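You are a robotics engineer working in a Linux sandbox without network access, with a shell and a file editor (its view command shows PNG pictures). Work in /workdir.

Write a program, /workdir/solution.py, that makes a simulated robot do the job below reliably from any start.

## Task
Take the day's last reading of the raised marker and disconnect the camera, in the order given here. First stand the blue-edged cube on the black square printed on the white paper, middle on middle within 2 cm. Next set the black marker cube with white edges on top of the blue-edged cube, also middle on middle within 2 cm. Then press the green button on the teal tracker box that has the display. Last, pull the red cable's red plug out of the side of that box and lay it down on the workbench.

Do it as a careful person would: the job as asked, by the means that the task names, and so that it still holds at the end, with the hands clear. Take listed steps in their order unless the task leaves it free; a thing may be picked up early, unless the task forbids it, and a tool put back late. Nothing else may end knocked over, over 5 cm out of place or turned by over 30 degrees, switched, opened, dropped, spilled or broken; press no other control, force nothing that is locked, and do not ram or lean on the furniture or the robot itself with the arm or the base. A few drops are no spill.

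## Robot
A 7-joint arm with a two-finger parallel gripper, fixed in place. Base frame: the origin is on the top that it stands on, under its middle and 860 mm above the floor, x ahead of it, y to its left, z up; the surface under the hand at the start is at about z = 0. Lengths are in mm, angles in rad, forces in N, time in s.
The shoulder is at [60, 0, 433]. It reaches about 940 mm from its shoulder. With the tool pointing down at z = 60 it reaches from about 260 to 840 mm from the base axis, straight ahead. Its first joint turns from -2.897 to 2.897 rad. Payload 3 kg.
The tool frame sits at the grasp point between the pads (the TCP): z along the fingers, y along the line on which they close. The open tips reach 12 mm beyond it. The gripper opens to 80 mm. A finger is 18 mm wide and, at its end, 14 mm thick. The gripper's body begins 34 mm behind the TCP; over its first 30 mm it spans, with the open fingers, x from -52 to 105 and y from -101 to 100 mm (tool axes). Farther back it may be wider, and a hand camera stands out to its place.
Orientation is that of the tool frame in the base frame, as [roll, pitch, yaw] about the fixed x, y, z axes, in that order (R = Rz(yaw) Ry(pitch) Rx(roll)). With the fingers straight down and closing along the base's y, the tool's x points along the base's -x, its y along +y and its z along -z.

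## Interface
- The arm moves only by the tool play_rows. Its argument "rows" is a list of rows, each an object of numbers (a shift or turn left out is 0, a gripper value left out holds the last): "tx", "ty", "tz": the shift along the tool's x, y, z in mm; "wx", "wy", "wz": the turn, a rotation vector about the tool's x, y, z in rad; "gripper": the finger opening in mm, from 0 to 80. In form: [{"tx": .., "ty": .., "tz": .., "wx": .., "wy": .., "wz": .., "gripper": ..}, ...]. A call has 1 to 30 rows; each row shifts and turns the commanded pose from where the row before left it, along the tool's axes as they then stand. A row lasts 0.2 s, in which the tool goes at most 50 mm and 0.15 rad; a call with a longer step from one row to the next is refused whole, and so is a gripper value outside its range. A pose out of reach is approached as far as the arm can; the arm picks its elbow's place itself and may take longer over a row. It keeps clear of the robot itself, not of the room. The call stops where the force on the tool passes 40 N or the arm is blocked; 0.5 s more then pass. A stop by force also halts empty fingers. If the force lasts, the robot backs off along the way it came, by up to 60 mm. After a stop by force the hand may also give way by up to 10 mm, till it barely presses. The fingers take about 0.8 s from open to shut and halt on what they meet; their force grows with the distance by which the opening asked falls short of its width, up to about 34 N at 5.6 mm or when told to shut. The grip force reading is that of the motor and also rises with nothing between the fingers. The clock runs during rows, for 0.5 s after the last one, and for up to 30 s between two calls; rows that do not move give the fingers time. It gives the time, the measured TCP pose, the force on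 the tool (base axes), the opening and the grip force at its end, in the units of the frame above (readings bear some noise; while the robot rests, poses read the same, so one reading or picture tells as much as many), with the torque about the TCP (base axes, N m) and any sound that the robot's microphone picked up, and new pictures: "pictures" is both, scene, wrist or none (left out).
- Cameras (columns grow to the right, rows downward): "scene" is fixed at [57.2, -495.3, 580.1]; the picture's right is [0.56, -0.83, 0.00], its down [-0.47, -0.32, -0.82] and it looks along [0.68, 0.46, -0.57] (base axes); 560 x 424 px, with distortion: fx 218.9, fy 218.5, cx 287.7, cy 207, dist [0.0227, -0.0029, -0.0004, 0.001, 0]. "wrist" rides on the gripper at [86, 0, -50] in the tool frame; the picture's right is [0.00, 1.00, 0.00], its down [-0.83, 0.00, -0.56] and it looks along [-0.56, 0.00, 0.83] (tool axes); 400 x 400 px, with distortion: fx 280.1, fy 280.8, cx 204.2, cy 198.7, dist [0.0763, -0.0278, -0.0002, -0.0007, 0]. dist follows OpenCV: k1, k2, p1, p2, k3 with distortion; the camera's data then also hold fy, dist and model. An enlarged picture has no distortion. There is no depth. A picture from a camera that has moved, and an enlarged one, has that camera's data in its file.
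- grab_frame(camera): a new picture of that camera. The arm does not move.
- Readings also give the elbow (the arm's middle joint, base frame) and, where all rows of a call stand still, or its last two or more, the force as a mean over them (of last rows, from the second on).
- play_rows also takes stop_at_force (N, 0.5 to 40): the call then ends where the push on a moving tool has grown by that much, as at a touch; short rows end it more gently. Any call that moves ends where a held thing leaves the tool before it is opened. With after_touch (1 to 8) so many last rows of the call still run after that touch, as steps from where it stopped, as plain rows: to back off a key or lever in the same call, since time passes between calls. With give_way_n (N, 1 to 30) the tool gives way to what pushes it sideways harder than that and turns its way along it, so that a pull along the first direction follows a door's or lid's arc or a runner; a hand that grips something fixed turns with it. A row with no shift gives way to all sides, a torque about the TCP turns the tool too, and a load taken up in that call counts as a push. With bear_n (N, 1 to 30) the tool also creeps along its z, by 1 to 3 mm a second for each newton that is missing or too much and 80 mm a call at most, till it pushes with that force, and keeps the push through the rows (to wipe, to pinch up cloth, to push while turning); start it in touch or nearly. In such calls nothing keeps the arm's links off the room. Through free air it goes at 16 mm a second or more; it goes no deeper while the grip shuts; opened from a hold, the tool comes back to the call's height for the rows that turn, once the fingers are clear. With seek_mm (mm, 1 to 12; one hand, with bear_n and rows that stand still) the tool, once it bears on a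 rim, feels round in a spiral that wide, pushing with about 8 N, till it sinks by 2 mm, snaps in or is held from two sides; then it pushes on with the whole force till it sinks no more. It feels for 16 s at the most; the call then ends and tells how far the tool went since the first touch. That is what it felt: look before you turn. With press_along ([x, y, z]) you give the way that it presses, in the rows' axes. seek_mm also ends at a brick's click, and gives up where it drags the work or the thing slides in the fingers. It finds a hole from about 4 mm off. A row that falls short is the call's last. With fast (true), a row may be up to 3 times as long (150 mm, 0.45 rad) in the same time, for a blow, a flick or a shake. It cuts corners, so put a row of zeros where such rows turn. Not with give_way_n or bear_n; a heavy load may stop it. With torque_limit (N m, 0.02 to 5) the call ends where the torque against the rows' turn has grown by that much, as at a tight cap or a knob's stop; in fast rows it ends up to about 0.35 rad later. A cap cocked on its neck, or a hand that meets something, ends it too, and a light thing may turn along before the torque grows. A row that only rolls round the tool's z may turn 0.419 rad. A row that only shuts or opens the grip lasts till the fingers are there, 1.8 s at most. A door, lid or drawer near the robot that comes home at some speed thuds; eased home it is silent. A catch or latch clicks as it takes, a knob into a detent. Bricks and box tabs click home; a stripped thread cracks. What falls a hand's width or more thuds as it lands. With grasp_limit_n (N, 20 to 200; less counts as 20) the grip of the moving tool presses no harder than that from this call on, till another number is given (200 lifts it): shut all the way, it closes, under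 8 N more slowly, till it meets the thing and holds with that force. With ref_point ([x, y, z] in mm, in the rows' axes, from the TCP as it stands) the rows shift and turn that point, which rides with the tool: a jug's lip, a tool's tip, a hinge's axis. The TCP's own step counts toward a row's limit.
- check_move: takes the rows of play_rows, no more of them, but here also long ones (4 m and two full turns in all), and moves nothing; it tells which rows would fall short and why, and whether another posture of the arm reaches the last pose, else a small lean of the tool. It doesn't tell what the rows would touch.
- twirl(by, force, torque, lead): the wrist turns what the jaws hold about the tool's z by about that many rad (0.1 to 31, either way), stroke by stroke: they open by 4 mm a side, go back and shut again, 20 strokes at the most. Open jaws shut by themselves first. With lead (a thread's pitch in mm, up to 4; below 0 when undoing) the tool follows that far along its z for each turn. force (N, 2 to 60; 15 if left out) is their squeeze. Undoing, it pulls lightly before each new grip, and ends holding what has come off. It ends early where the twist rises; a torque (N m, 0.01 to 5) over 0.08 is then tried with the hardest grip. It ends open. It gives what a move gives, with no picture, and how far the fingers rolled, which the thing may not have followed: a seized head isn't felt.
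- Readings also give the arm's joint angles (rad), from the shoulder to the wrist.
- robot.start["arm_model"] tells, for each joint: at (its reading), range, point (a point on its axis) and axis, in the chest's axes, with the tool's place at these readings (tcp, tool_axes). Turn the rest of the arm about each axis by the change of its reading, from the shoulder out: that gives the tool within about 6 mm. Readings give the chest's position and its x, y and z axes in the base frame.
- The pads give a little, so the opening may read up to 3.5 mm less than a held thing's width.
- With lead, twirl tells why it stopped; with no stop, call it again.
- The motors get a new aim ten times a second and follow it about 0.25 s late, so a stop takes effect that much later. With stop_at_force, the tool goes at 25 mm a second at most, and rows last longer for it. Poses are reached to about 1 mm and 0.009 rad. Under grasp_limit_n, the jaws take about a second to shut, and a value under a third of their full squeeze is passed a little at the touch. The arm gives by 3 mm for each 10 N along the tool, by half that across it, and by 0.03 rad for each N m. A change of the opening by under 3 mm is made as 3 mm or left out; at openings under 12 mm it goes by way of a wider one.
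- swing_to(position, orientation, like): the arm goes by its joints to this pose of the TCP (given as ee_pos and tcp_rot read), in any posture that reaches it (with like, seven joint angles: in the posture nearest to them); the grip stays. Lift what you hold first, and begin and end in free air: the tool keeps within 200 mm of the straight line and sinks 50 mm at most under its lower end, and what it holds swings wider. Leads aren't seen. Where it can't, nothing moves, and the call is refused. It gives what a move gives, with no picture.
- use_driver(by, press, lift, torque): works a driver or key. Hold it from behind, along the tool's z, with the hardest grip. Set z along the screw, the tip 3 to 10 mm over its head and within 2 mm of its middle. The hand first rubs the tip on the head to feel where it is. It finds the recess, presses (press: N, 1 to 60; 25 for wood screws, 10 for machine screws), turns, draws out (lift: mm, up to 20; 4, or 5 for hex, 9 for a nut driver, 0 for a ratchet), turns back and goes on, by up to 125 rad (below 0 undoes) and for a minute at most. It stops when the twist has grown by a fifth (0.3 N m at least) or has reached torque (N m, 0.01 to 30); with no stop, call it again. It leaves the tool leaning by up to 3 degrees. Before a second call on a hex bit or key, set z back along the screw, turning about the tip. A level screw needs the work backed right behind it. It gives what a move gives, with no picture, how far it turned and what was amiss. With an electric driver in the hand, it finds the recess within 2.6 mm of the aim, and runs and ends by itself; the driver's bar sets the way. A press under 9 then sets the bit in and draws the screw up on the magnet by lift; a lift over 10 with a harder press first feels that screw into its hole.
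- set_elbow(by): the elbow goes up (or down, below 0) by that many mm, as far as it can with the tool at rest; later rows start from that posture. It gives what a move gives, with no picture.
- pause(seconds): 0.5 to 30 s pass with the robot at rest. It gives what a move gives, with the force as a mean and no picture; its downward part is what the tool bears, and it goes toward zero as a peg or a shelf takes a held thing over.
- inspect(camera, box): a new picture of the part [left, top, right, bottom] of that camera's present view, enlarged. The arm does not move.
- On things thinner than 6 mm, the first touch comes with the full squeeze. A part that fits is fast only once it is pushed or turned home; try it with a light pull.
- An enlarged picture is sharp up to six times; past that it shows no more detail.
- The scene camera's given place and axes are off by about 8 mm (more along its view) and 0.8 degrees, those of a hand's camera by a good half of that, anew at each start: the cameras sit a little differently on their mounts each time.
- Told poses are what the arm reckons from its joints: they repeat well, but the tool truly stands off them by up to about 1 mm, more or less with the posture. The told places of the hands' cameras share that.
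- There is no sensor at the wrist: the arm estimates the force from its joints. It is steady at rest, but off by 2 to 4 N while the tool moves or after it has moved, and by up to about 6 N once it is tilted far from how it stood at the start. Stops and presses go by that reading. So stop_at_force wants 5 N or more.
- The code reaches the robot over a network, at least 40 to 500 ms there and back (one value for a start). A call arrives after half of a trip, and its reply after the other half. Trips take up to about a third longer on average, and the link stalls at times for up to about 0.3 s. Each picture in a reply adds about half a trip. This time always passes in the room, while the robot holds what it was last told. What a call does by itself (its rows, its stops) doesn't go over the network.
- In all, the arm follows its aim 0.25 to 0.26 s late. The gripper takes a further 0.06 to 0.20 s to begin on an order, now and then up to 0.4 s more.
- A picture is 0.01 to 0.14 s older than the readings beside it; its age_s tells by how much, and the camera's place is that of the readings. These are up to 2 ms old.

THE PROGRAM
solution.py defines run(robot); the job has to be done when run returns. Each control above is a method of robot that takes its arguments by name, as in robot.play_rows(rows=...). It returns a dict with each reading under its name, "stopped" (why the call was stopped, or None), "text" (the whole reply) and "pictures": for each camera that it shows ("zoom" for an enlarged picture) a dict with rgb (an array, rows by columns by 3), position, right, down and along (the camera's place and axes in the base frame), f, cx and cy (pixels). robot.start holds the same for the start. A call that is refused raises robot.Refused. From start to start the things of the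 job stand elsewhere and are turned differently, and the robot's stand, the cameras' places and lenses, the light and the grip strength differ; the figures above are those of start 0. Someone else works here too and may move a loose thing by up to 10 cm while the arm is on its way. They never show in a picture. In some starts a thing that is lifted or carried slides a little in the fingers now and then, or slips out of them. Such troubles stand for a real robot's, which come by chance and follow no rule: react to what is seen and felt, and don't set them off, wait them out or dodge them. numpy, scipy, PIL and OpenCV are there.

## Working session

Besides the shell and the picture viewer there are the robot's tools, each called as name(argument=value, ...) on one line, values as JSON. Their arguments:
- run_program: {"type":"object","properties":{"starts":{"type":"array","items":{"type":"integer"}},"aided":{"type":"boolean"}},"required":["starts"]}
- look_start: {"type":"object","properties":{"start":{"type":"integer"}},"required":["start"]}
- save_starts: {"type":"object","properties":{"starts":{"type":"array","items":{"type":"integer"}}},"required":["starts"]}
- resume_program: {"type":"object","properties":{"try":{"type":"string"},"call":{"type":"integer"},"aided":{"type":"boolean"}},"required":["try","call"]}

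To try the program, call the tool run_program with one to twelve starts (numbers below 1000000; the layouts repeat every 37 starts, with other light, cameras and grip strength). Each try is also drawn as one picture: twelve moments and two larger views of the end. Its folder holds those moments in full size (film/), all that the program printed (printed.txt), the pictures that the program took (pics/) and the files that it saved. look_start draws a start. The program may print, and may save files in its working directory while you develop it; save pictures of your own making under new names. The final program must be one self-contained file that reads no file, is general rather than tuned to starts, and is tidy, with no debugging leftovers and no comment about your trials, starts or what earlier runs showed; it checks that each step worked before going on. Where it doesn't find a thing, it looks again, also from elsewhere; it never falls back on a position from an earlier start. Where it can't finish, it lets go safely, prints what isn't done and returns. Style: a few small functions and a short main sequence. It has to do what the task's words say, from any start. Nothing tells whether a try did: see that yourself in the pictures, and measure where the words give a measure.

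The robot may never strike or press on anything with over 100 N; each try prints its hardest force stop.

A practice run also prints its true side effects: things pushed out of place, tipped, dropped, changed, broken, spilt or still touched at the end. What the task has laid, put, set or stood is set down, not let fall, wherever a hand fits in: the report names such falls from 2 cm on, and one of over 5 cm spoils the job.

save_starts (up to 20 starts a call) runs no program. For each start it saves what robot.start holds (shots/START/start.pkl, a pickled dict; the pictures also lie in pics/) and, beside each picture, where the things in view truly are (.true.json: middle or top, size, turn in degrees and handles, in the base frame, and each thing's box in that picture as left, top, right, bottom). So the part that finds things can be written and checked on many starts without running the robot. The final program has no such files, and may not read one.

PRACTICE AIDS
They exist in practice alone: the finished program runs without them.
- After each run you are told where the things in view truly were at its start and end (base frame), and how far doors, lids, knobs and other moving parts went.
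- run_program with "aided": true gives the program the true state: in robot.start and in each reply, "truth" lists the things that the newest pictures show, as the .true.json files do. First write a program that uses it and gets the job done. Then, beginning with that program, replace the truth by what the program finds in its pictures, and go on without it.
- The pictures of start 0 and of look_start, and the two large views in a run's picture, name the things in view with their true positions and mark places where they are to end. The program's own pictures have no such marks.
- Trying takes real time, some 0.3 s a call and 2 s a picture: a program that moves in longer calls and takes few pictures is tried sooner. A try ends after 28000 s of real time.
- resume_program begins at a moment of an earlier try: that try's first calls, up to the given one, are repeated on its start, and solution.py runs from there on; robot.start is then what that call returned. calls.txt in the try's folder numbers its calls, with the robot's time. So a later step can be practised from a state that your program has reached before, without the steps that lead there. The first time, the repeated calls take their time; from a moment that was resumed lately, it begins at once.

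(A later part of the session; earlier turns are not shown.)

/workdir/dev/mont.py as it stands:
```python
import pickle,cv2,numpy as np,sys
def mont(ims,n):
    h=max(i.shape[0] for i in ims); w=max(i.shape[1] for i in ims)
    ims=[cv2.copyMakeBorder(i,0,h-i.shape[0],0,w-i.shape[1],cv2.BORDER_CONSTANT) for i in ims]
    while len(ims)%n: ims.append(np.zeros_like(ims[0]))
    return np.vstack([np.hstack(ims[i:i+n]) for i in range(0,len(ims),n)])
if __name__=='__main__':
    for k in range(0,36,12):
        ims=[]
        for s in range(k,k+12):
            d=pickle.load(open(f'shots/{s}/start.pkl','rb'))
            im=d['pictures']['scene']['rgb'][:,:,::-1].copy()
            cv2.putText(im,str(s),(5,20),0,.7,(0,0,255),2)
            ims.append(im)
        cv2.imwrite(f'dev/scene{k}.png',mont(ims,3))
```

View /workdir/dev/scene0.png

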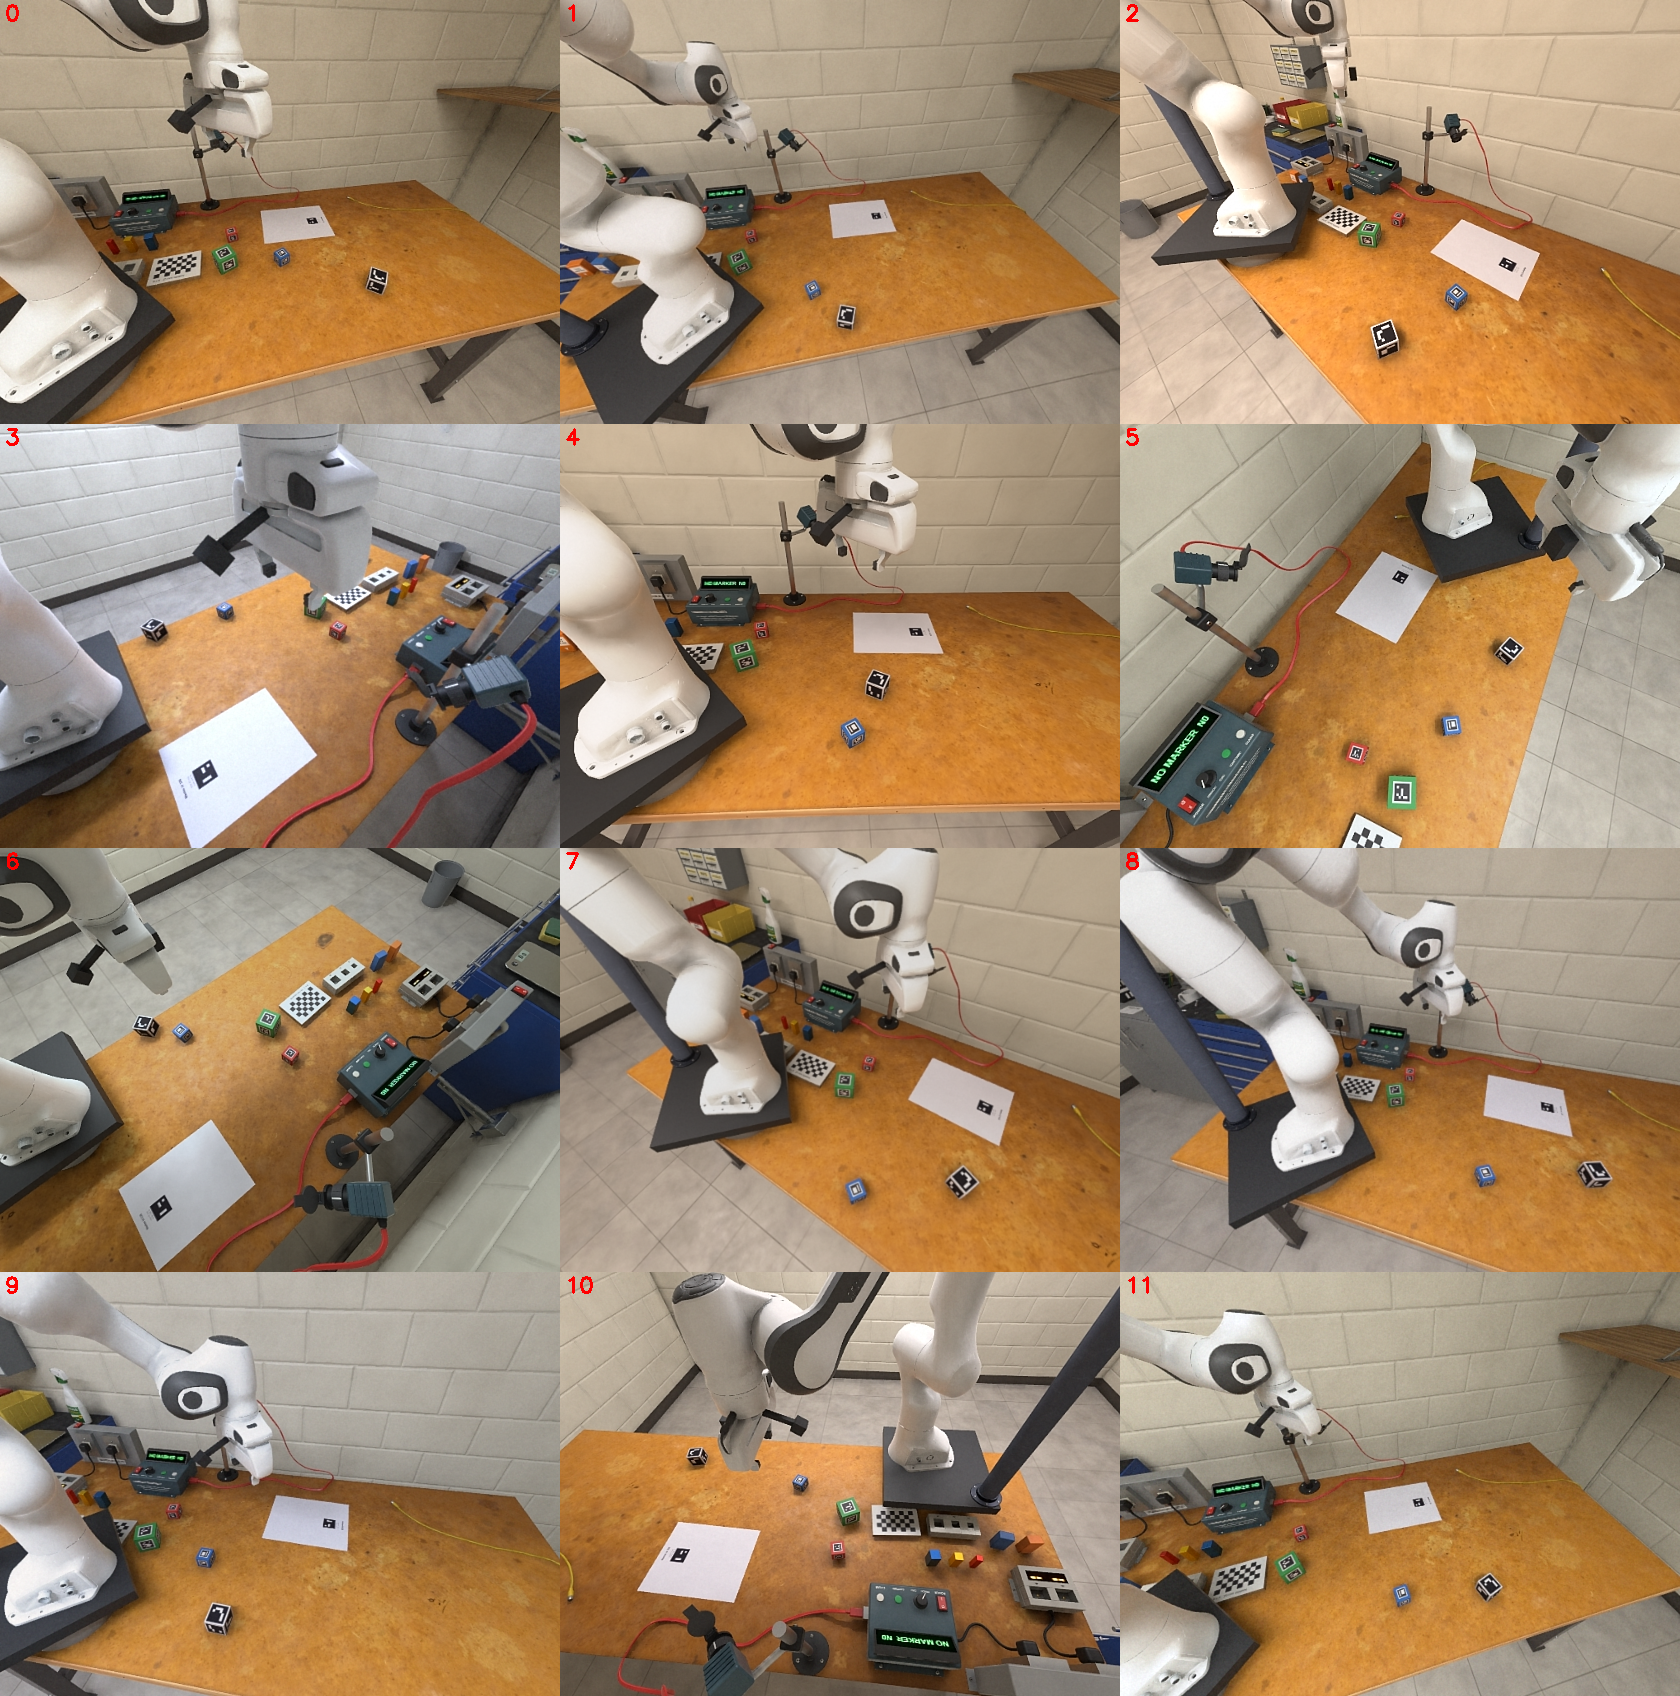

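View /workdir/dev/scene12.png

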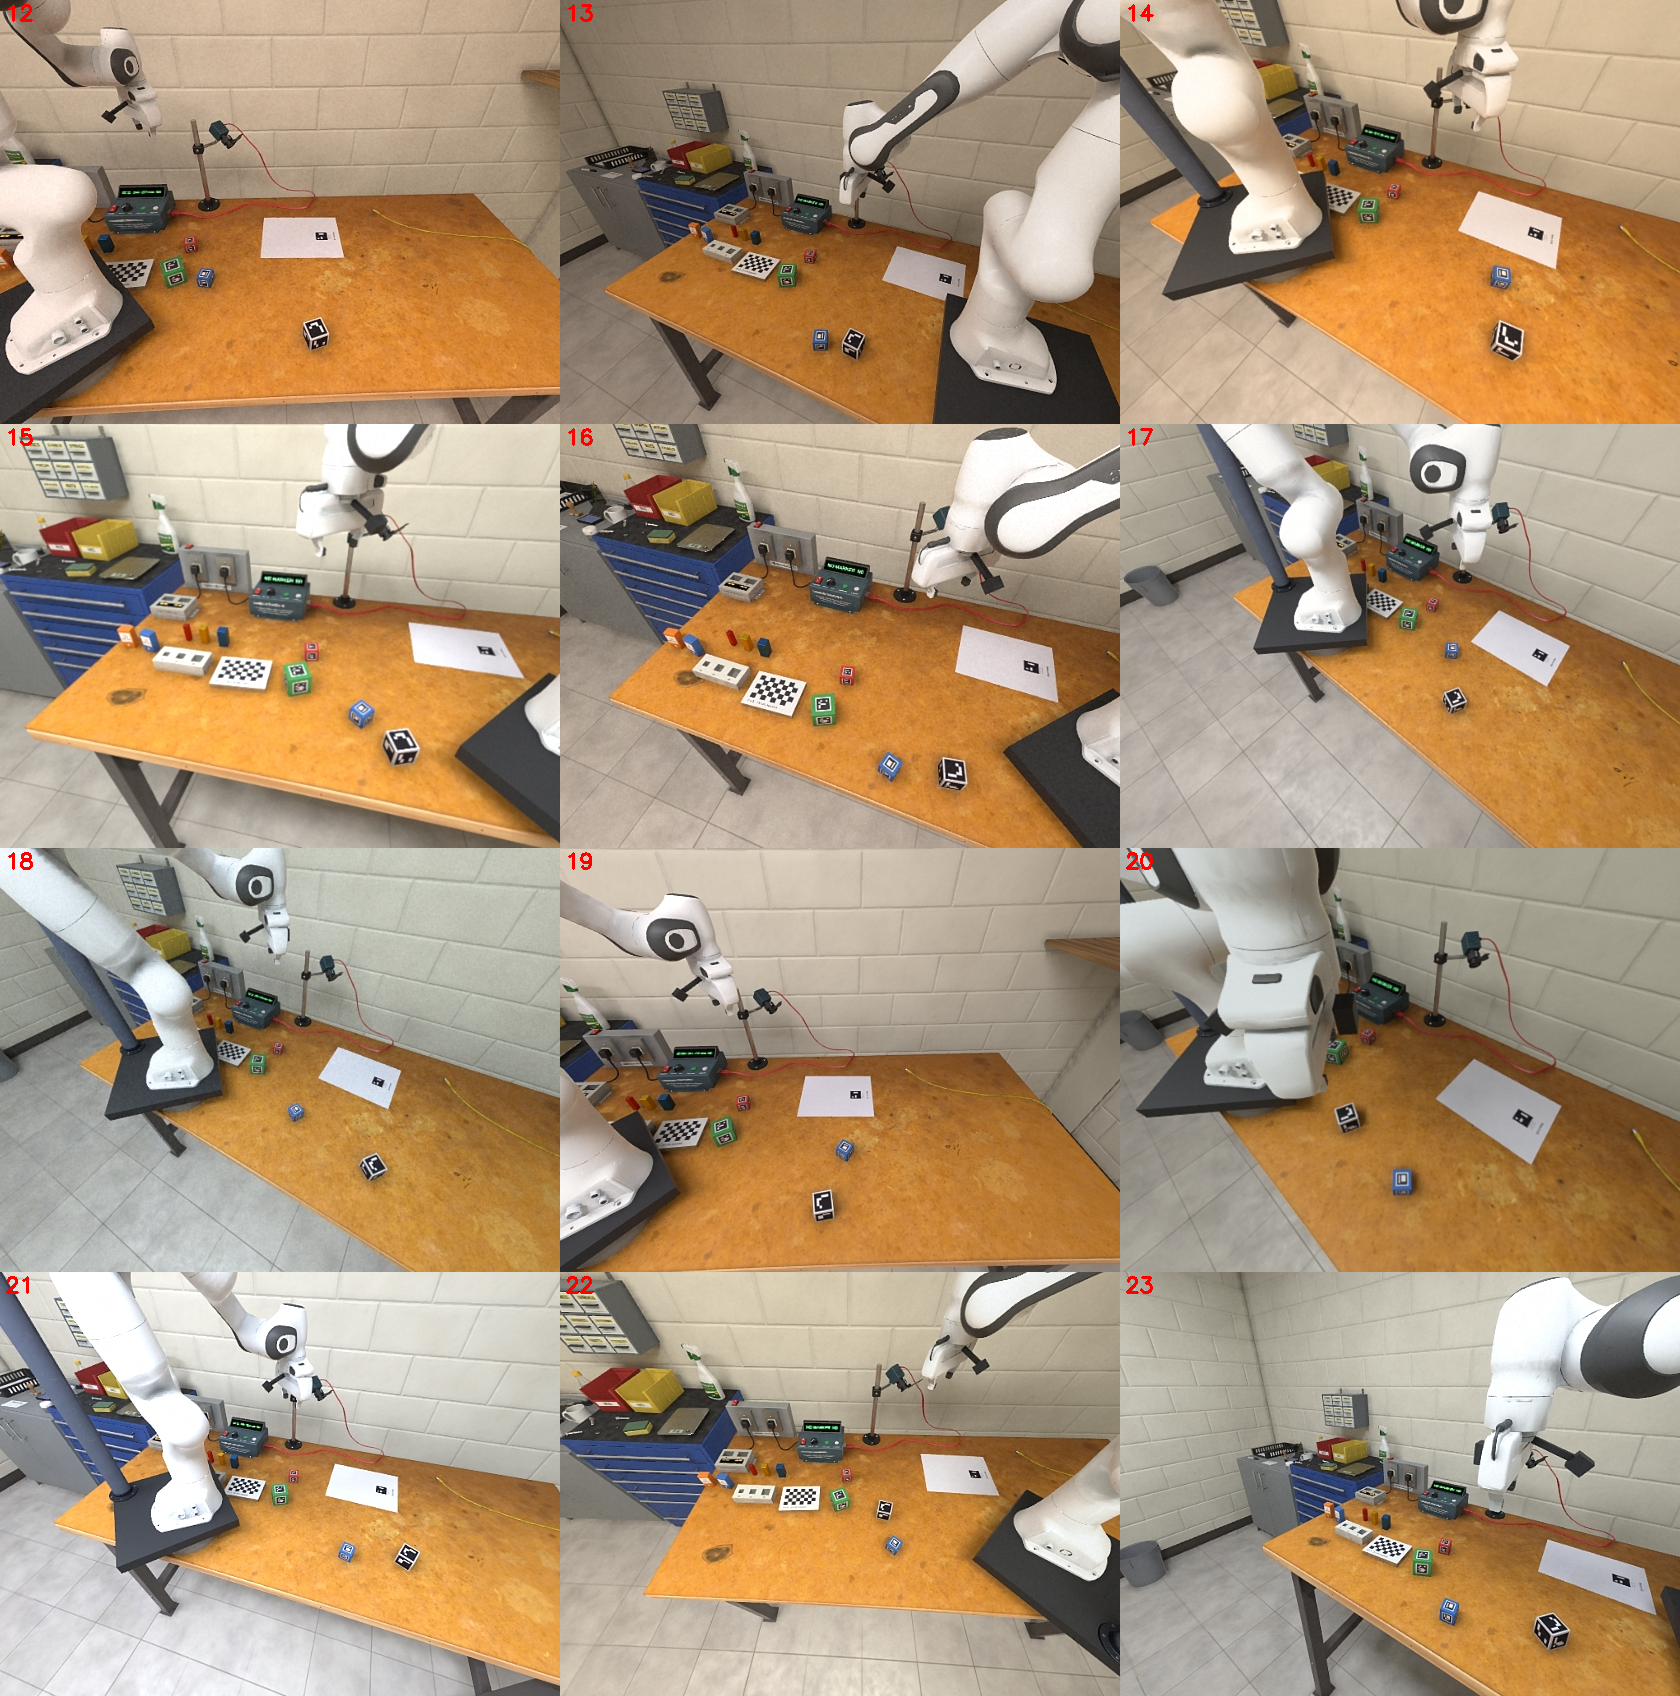

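View /workdir/dev/scene24.png

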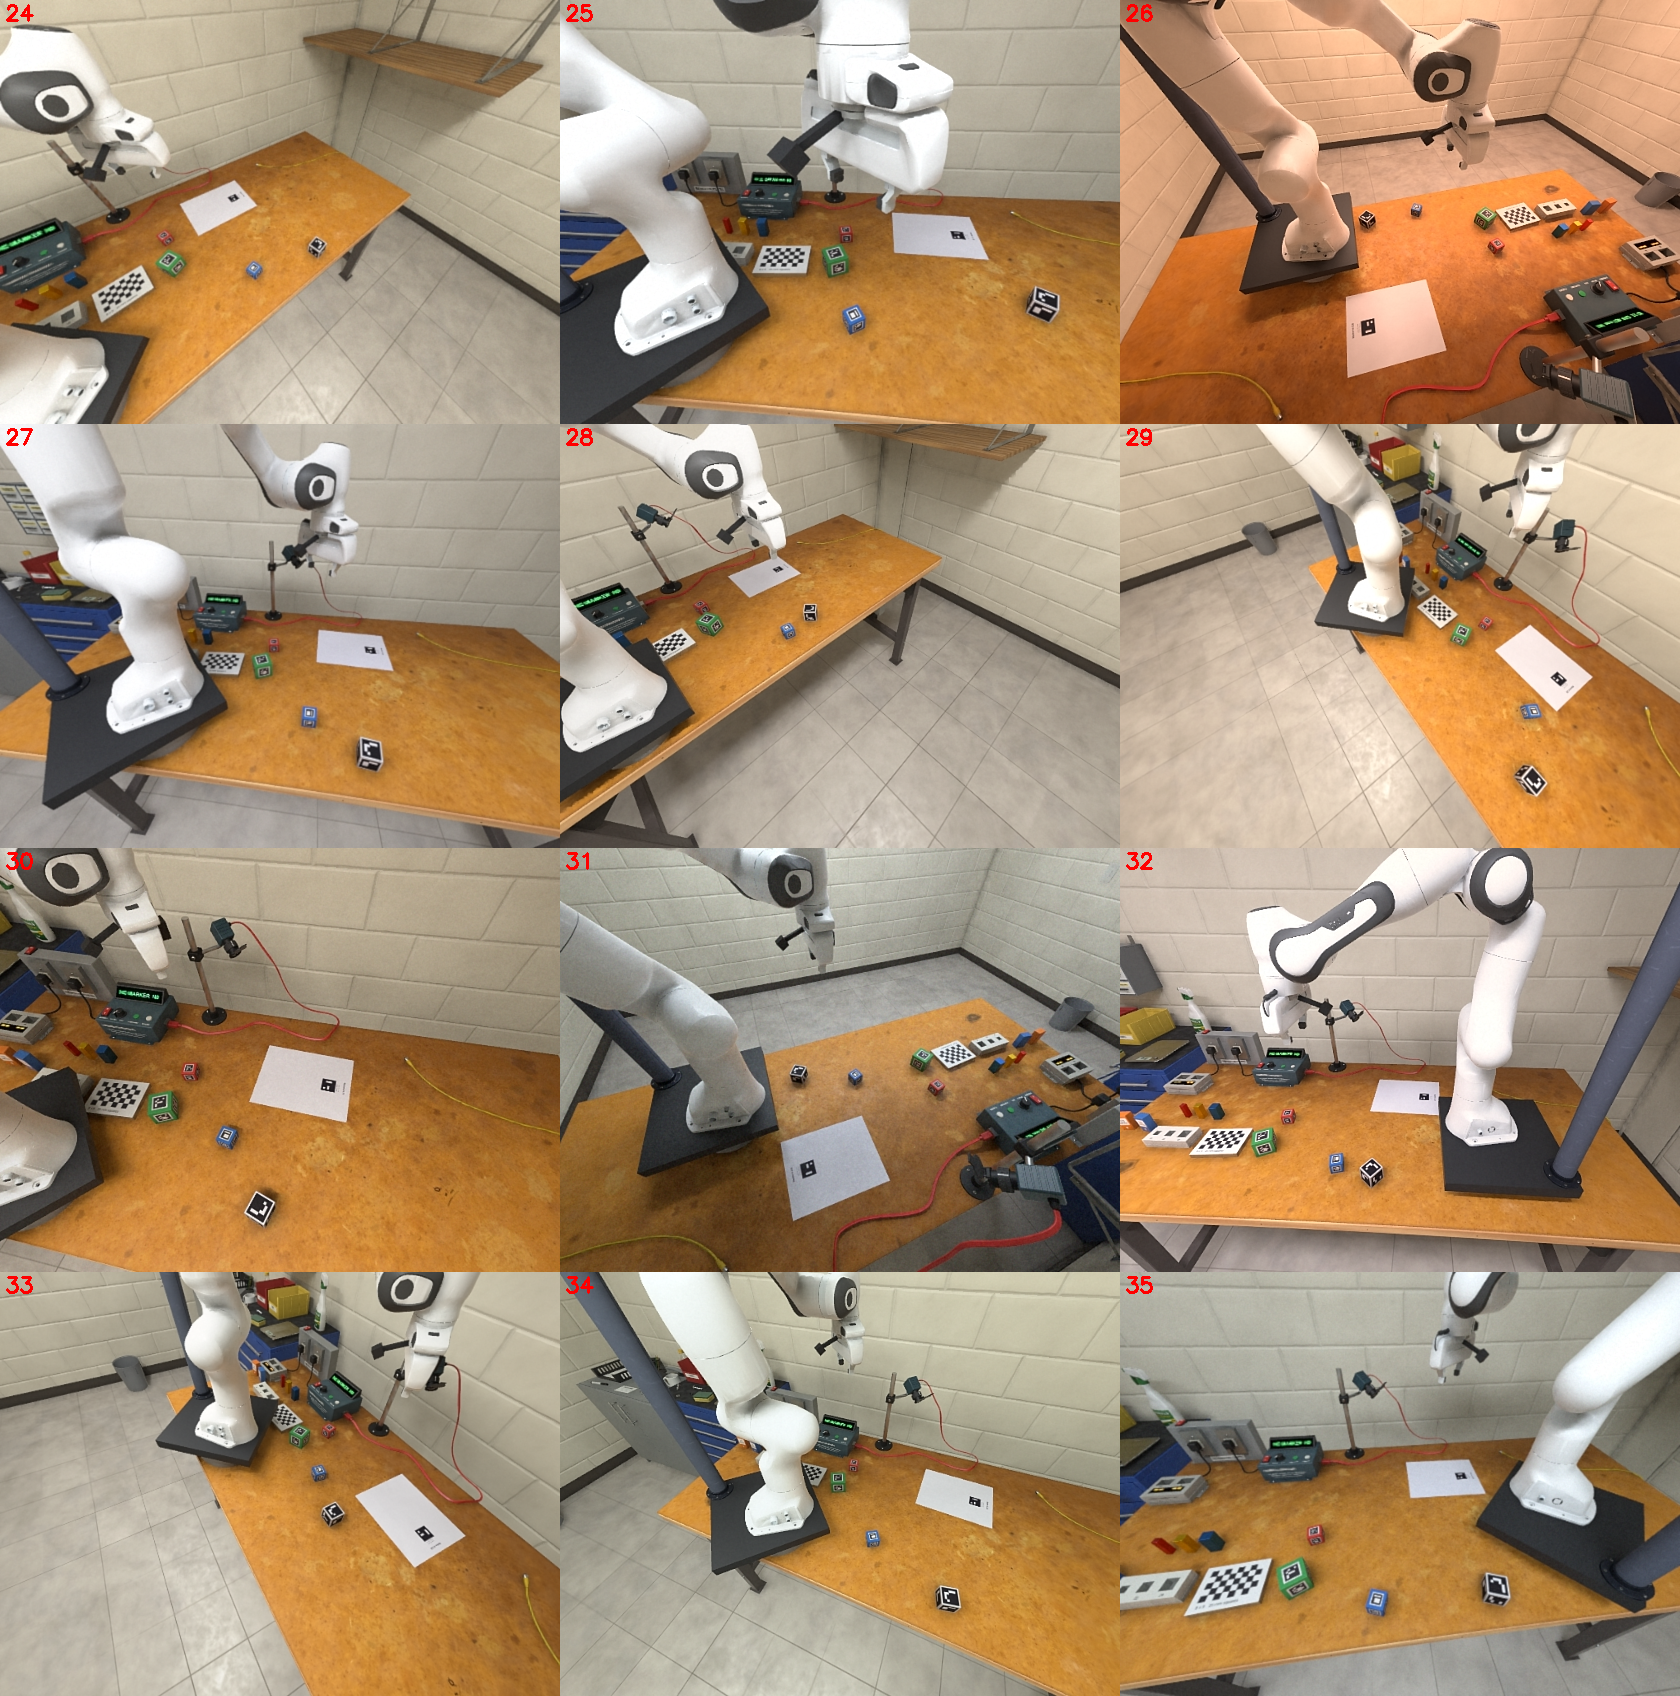

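```bash
cd /workdir; cat > dev/lib0.py <<'E'
import numpy as np, cv2, pickle, time
from scipy.spatial.transform import Rotation as Rot

def down(yaw, lean=0.0, roll=0.0):
    """Fingers down, camera looking out along the heading yaw."""
    return (Rot.from_euler('z', yaw) * Rot.from_euler('y', np.pi - lean) * Rot.from_euler('x', roll)).as_matrix()

class Arm:
    def __init__(self, robot):
        self.robot = robot; self.last = robot.start; self.n=0
    @property
    def pos(self): return np.array(self.last['ee_pos'], float)
    @property
    def rot(self): return Rot.from_euler('xyz', self.last['tcp_rot']).as_matrix()
    def rows(self, p, R, step=40, turn=0.13, p0=None, R0=None):
        p0 = self.pos if p0 is None else p0; R0 = self.rot if R0 is None else R0
        R = R0 if R is None else R
        w = Rot.from_matrix(R0.T @ R).as_rotvec(); d = np.array(p, float) - p0
        n = max(1, int(np.ceil(max(np.linalg.norm(d) / step, np.linalg.norm(w) / turn))))
        out = []
        for i in range(n):
            t = (R0 @ Rot.from_rotvec(w * i / n).as_matrix()).T @ d / n
            out.append(dict(zip(('tx','ty','tz','wx','wy','wz'), map(float, (*t, *(w / n))))))
        return out
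    def play(self, rows, **kw):
        for i in range(0, len(rows), 30):
            self.last = self.robot.play_rows(rows=rows[i:i+30], **kw)
            if self.last['stopped']: break
        return self.last
    def move(self, p, R=None, step=40, **kw):
        r = self.play(self.rows(p, R, step), **kw)
        print('move', np.round(p,1), '->', r['ee_pos'], r['tcp_rot'], 'F', r['force'], 'w', r['width'], r['stopped'], r['t'])
        return r
    def grip(self, w, **kw):
        r=self.play([{'gripper': w}], **kw); print('grip',w,r['width'],r['grasp_force'],r['stopped']); return r
    def snap(self, cam='wrist', box=None, name=None):
        r = self.robot.grab_frame(camera=cam) if box is None else self.robot.inspect(camera=cam, box=box)
        pic = r['pictures'].get('zoom') or r['pictures'][cam]
        self.n+=1
        pickle.dump((pic, {k:v for k,v in self.last.items() if k not in('pictures','truth')}, r.get('truth')), open(f'{name or self.n}.pkl','wb'))
        return pic
E
cat > dev/x1.py <<'E'
def run(robot):
    a = Arm(robot)
    print(robot.start.get('truth'))
    t=time.time()
    r=robot.inspect(camera='scene', box=[100,170,200,245]); print(r['text']); print({k:(v if k!='rgb' else v.shape) for k,v in r['pictures']['zoom'].items()}); print(r.keys())
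    a.snap('scene',[150,40,300,170],'hand')
    ex=np.array([.7071,-.7071,0]); ey=np.array([.7071,.7071,0]); ez=np.array([0,0,1.])
    P=np.array([441,287,30.])
    R=down(np.pi/4)
    print(robot.check_move(rows=a.rows(P-130*ey-60*ex+ez*170,R)))
    r=a.move(P-130*ey-60*ex+ez*170,R); print(r['text'])
    a.snap(name='box1'); a.snap('wrist',[0,0,400,400],'box1z'); a.snap('wrist',[200,130,360,290],'box1zz')
    a.snap('scene',[100,60,300,250],'hand2')
    a.move(P-100*ey+40*ex+ez*100,down(np.pi/4+.5))
    a.snap(name='box2'); a.snap('wrist',[120,120,280,280],'box2z')
    a.snap('scene',[100,100,300,290],'hand3')
    a.move([440,-200,250],down(0))
    a.move([440,-200,140],down(0))
    a.snap(name='blue'); a.snap('wrist',[140,140,260,260],'bluez')
    a.move([520,-490,150],down(0))
    a.snap(name='mark'); a.snap('wrist',[140,140,260,260],'markz')
    a.move([700,-182,130],down(0))
    a.snap(name='tgt'); a.snap('wrist',[140,140,260,260],'tgtz')
    a.grip(0); a.snap(name='shut')
    print(robot.check_move(rows=a.rows([950,-182,60],down(0),step=1000))['text'])
E
cat dev/lib0.py dev/x1.py > solution.py
```

```text
(no output)
```

run_program(starts=[0], aided=true)

```text
start 0: the program ran to its end; ended at 17 s after 25 calls; force stops 0; side effects: none; picture: runs/004_start0/film.png
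truly, at the start (base frame, mm): test cube middle [483.0, -200.0, 20.0], turned -21.0 degrees; printed target top [742.0, -182.0, 0.0], turned -45.0 degrees; marker cube middle [561.0, -494.0, 25.0], turned 8.0 degrees; camera plug middle [441.0, 287.0, 30.0], turned 45.0 degrees; test cube middle [366.0, -54.0, 30.0], turned -20.0 degrees
truly, at the end (base frame, mm): test cube middle [483.0, -200.0, 20.0], turned -21.0 degrees; printed target top [742.0, -182.0, 0.0], turned -45.0 degrees; marker cube middle [561.0, -494.0, 25.0], turned 8.0 degrees; camera plug middle [441.0, 287.0, 30.0], turned 45.0 degrees; paper sheet middle [692.0, -126.0, 0.0], its own corners [[518.0, -98.0, 0.0], [708.0, -302.0, 1.0], [866.0, -155.0, 0.0], [675.0, 49.0, 1.0]], 100% lying open; camera cable middle [759.0, 132.0, 63.0]; test cube middle [472.0, 24.0, 20.0], turned -33.0 degrees; test cube middle [366.0, -54.0, 30.0], turned -20.0 degrees; lens cover middle [676.0, 170.0, 292.0], turned to 170.0 degrees (shut 0.0, open 170.0); focus ring middle [671.0, 224.0, 273.0], turned to 60.0 degrees (shut 0.0, open 120.0)
truly, parts that move: capture button slides from 0 (shut) to 3 (open) mm: -0 at the start, -0 to -0 on the way, -0 at the end; mode dial turns from 0 (shut) to 60 (open) degrees: 0 at the start, 0 to 0 on the way, 0 at the end; tracker power switch turns from -7 (shut) to 7 (open) degrees: 7 at the start, 7 to 7 on the way, 7 at the end; focus ring turns from 0 (shut) to 120 (open) degrees: 60 at the start, 60 to 60 on the way, 60 at the end; clear button slides from 0 (shut) to 3 (open) mm: -0 at the start, -0 to -0 on the way, -0 at the end; lens cover turns from 0 (shut) to 170 (open) degrees: 170 at the start, 170 to 170 on the way, 170 at the end
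0]}, {'name': 'test cube', 'centre': [366.0, -54.0, 30.0], 'size': [60.0, 60.0, 60.0], 'yaw': -20.0, 'tilt': 0, 'foot_top_z': [0.0, 60.0]}]
5.61 times; it has an f, cx and cy of its own
{'position': array([  57.2, -495.3,  580.1]), 'right': array([ 0.5553, -0.8317,  0.    ]), 'down': array([-0.4749, -0.3171, -0.8209]), 'along': array([ 0.6827,  0.4558, -0.5711]), 'f': 1228.5, 'cx': 1045.6, 'cy': 207.0, 'age_s': 0.047, 'rgb': (420, 560, 3)}
dict_keys(['stopped', 'text', '5.61 times; it has an f, cx and cy of its own', 'truth', 'pictures'])
{'stopped': None, 'text': 'every row is in reach', 'every row is in reach': '', 'truth': [{'name': 'test cube', 'centre': [483.0, -200.0, 20.0], 'size': [40.0, 40.0, 40.0], 'yaw': -21.0, 'tilt': 0, 'foot_top_z': [0.0, 40.0]}, {'name': 'printed target', 'top': [742.0, -182.0, 0.0], 'size': [41.0, 41.0], 'yaw': -45.0}, {'name': 'marker cube', 'centre': [561.0, -494.0, 25.0], 'size': [50.0, 50.0, 50.0], 'yaw': 8.0, 'tilt': 0, 'foot_top_z': [0.0, 50.0]}, {'name': 'camera plug', 'centre': [441.0, 287.0, 30.0], 'size': [20.0, 14.0, 55.0], 'yaw': 45.0, 'tilt': 90, 'foot_top_z': [23.0, 37.0]}, {'name': 'test cube', 'centre': [366.0, -54.0, 30.0], 'size': [60.0, 60.0, 60.0], 'yaw': -20.0, 'tilt': 0, 'foot_top_z': [0.0, 60.0]}], 'pictures': {}}
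move [306.7 237.5 200. ] -> [306.2, 236.6, 200.3] [3.141, -0.002, -2.358] F [-1.2, -2.2, -1.2] w 80.0 None 3.5
t: 3.5
ee_pos: [306.2, 236.6, 200.3]
tcp_rot: [3.141, -0.002, -2.358]
force: [-1.2, -2.2, -1.2]
torque: [0.13, -0.22, -0.07]
width: 80.0
grasp_force: 0.1
joint angles: [1.429, -0.063, -0.703, 2.904, -0.143, 0.29, 0.082]
elbow: [119.1, 35.1, 752.2]
joints allow a turn about the tool's z of: [1.92, -4.363]
chest position: [-0.0, -0.0, 433.0]
chest axes: [[1.0, 0.0, 0.0], [0.0, 1.0, 0.0], [0.0, 0.0, 1.0]]
move [398.6 188.  130. ] -> [398.8, 188.9, 130.1] [3.137, 0.002, -1.848] F [-0.9, -0.5, -0.8] w 80.0 None 5.3
move [ 440 -200  250] -> [436.9, -200.2, 251.4] [-3.14, 0.007, 3.131] F [-0.3, 0.0, -0.6] w 80.0 None 8.6
move [ 440 -200  140] -> [439.4, -199.9, 138.8] [-3.138, 0.0, -3.138] F [-0.5, -0.8, 0.5] w 80.0 None 9.9
move [ 520 -490  150] -> [520.2, -490.8, 149.5] [3.131, -0.002, 3.138] F [-0.3, -0.2, -1.3] w 80.0 None 12.3
move [ 700 -182  130] -> [699.6, -180.1, 128.3] [-3.131, 0.0, -3.142] F [-0.9, 0.1, 0.1] w 80.0 None 14.9
grip 0 0.0 26.5 None
would fall short: row 1 (row 1: the arm is stretched; short by 120.0 mm and 0.0 rad; no clear posture reaches the last pose from here)
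```

```bash
cd /workdir; ls -R runs/004_start0 | head -70; cat runs/004_start0/calls.txt | cut -c1-150 | head -30; cat > dev/view.py <<'E'
import sys,pickle,cv2,numpy as np
sys.path.insert(0,'/workdir/dev')
from mont import mont
n=int(sys.argv[1]); ims=[]
for f in sys.argv[2:]:
    im=pickle.load(open(f,'rb'))[0]['rgb'][:,:,::-1].copy() if f.endswith('pkl') else cv2.imread(f)
    cv2.putText(im,f.split('/')[-1][:-4],(5,15),0,.5,(0,0,255),1); ims.append(im)
cv2.imwrite('/workdir/dev/v.png',mont(ims,n))
E
cd runs/004_start0; python3 ../../dev/view.py 3 pics/*zoom.png
```

```text
runs/004_start0:
blue.pkl
bluez.pkl
box1.pkl
box1z.pkl
box1zz.pkl
box2.pkl
box2z.pkl
calls.txt
film
film.png
hand.pkl
hand2.pkl
hand3.pkl
mark.pkl
markz.pkl
pics
printed.txt
shut.pkl
solution.py
tgt.pkl
tgtz.pkl

runs/004_start0/film:
00_0s.png
01_0s.png
02_5s.png
03_5s.png
04_5s.png
05_5s.png
06_12s.png
07_12s.png
08_12s.png
09_12s.png
10_17s.png
11_17s.png

runs/004_start0/pics:
000_scene.json
000_scene.png
000_wrist.json
000_wrist.png
001_zoom.json
001_zoom.png
002_zoom.json
002_zoom.png
005_wrist.json
005_wrist.png
006_zoom.json
006_zoom.png
007_zoom.json
007_zoom.png
008_zoom.json
008_zoom.png
011_wrist.json
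011_wrist.png
012_zoom.json
012_zoom.png
013_zoom.json
013_zoom.png
016_wrist.json
016_wrist.png
017_zoom.json
017_zoom.png
020_wrist.json
020_wrist.png
021_zoom.json
021_zoom.png
023_wrist.json
023_wrist.png
1 0.1 s inspect
2 0.1 s inspect
3 0.3 s check_move
4 3.5 s play_rows
5 3.6 s grab_frame
6 3.7 s inspect
7 3.8 s inspect
8 3.9 s inspect
9 5.3 s play_rows
10 5.4 s grab_frame
11 5.5 s inspect
12 5.6 s inspect
13 8.6 s play_rows
14 9.9 s play_rows
15 10.0 s grab_frame
16 10.1 s inspect
17 12.3 s play_rows
18 12.4 s grab_frame
19 12.5 s inspect
20 14.9 s play_rows
21 15.0 s grab_frame
22 15.1 s inspect
23 16.5 s play_rows
24 16.6 s grab_frame
25 16.7 s check_move
```

View /workdir/dev/v.png

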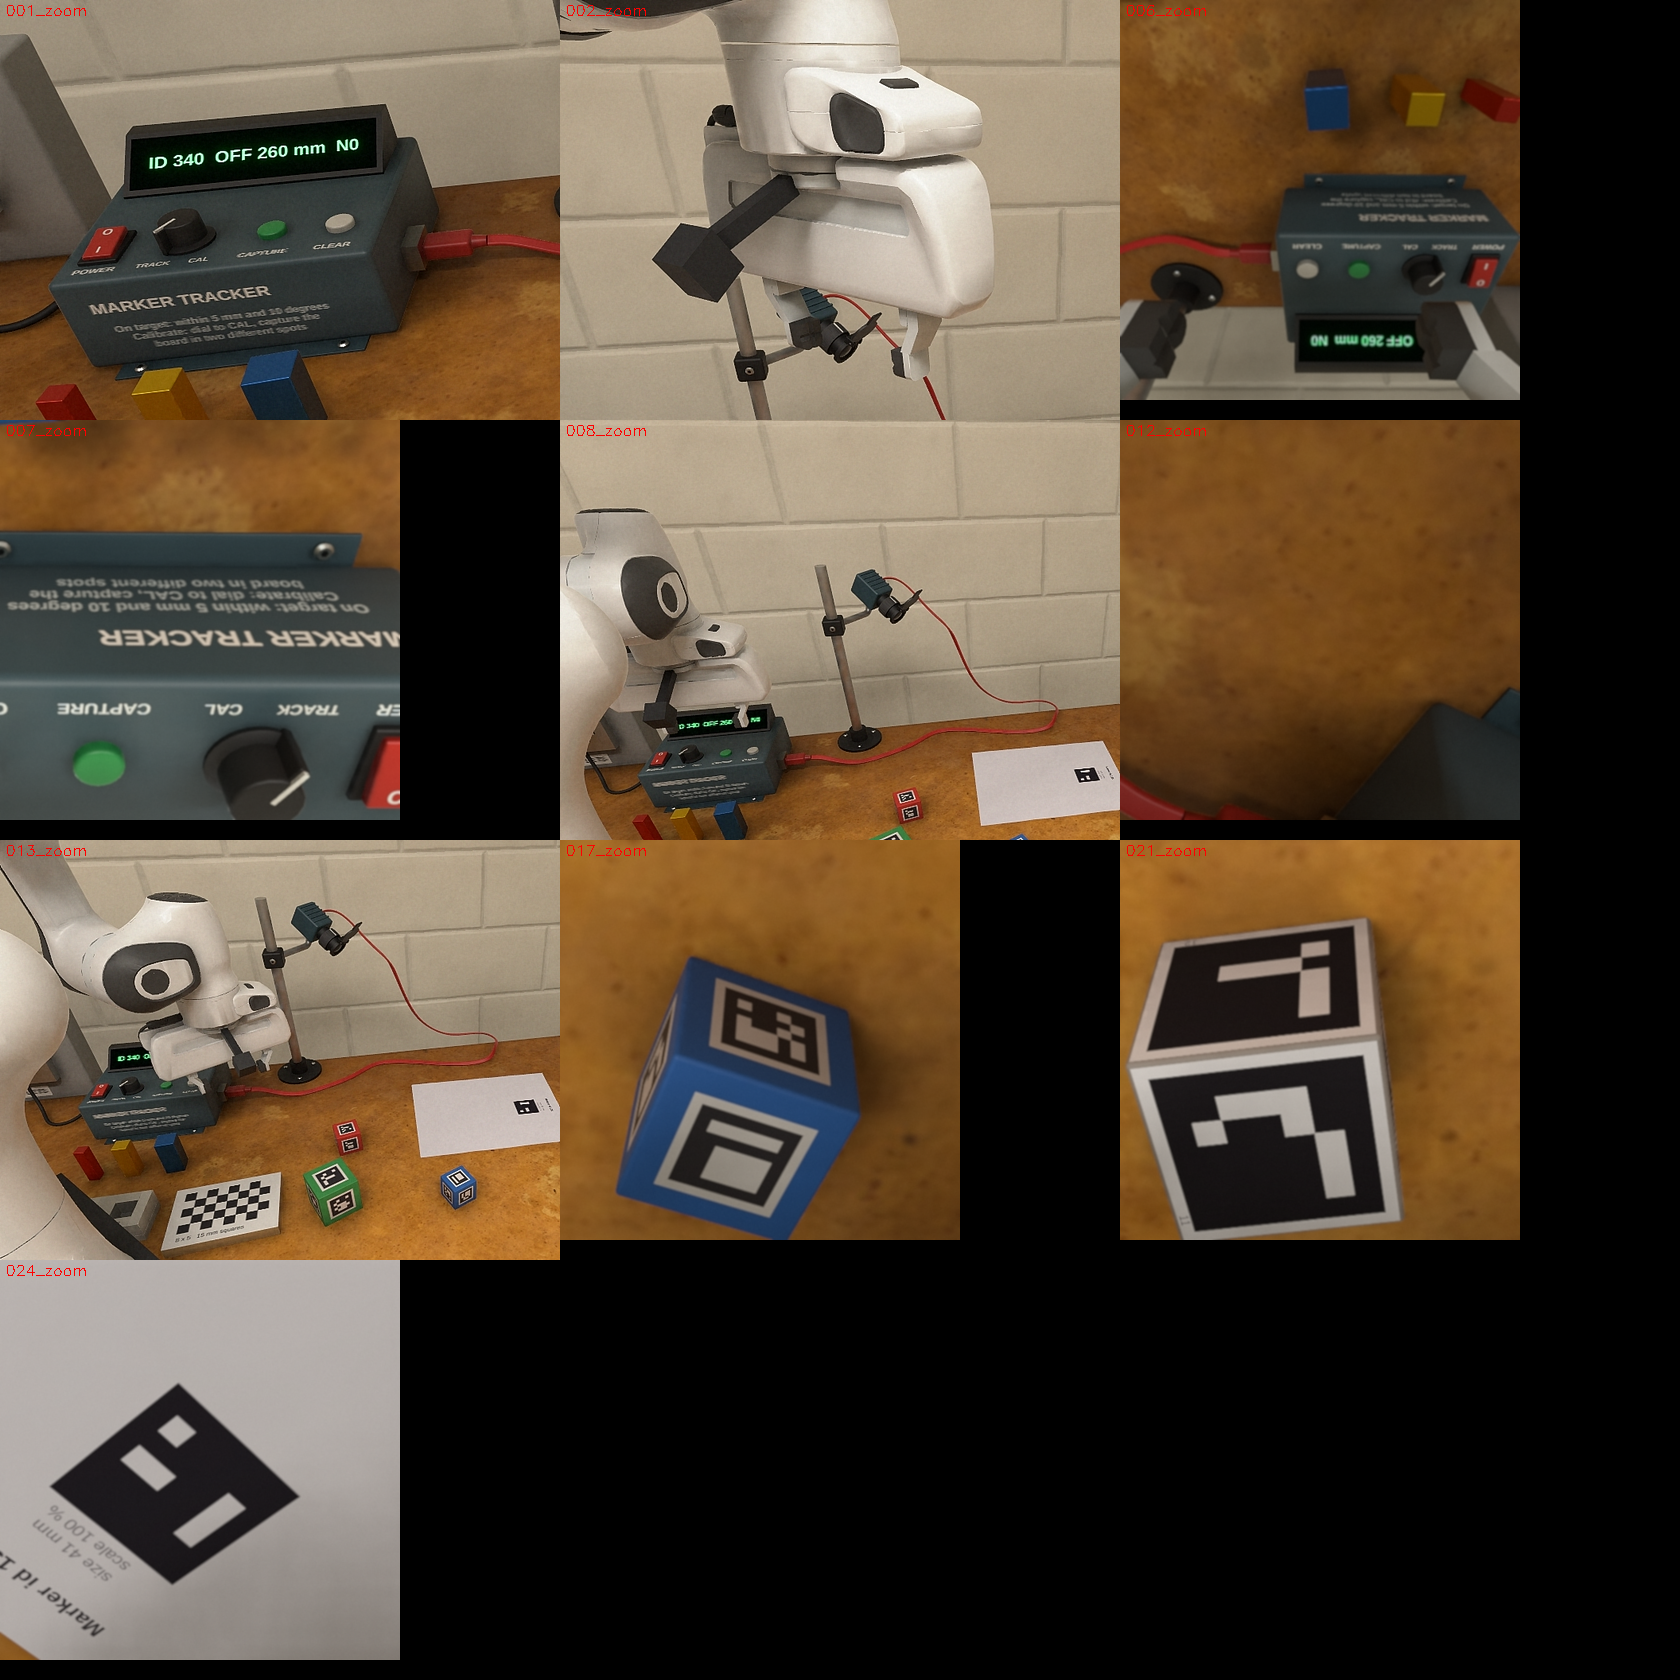

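```bash
cd /workdir; cat > dev/ar.py <<'E'
import cv2,pickle,numpy as np
names=[n for n in dir(cv2.aruco) if n.startswith('DICT_') and ('1000' in n or 'ORIG' in n or 'APRIL' in n or 'MIP' in n) and n.upper()==n]
for f in ['bluez','markz','tgtz','hand3','blue','mark','tgt']:
    pic=pickle.load(open(f'runs/004_start0/{f}.pkl','rb'))[0]
    for n in names:
        det=cv2.aruco.ArucoDetector(cv2.aruco.getPredefinedDictionary(getattr(cv2.aruco,n)),cv2.aruco.DetectorParameters())
        c,i,r=det.detectMarkers(pic['rgb'])
        if i is not None: print(f,n,i.ravel())
E
python3 dev/ar.py; cd runs/004_start0; python3 ../../dev/view.py 3 box1.pkl box2.pkl blue.pkl mark.pkl tgt.pkl shut.pkl
```

```text
bluez DICT_ARUCO_ORIGINAL [340 354]
markz DICT_ARUCO_MIP_36H12 [57]
markz DICT_ARUCO_ORIGINAL [11 12]
hand3 DICT_ARUCO_MIP_36H12 [177 207 102]
hand3 DICT_ARUCO_ORIGINAL [567 560 340]
blue DICT_ARUCO_MIP_36H12 [162]
blue DICT_ARUCO_ORIGINAL [340]
mark DICT_ARUCO_ORIGINAL [11]
tgt DICT_ARUCO_MIP_36H12 [188]
```

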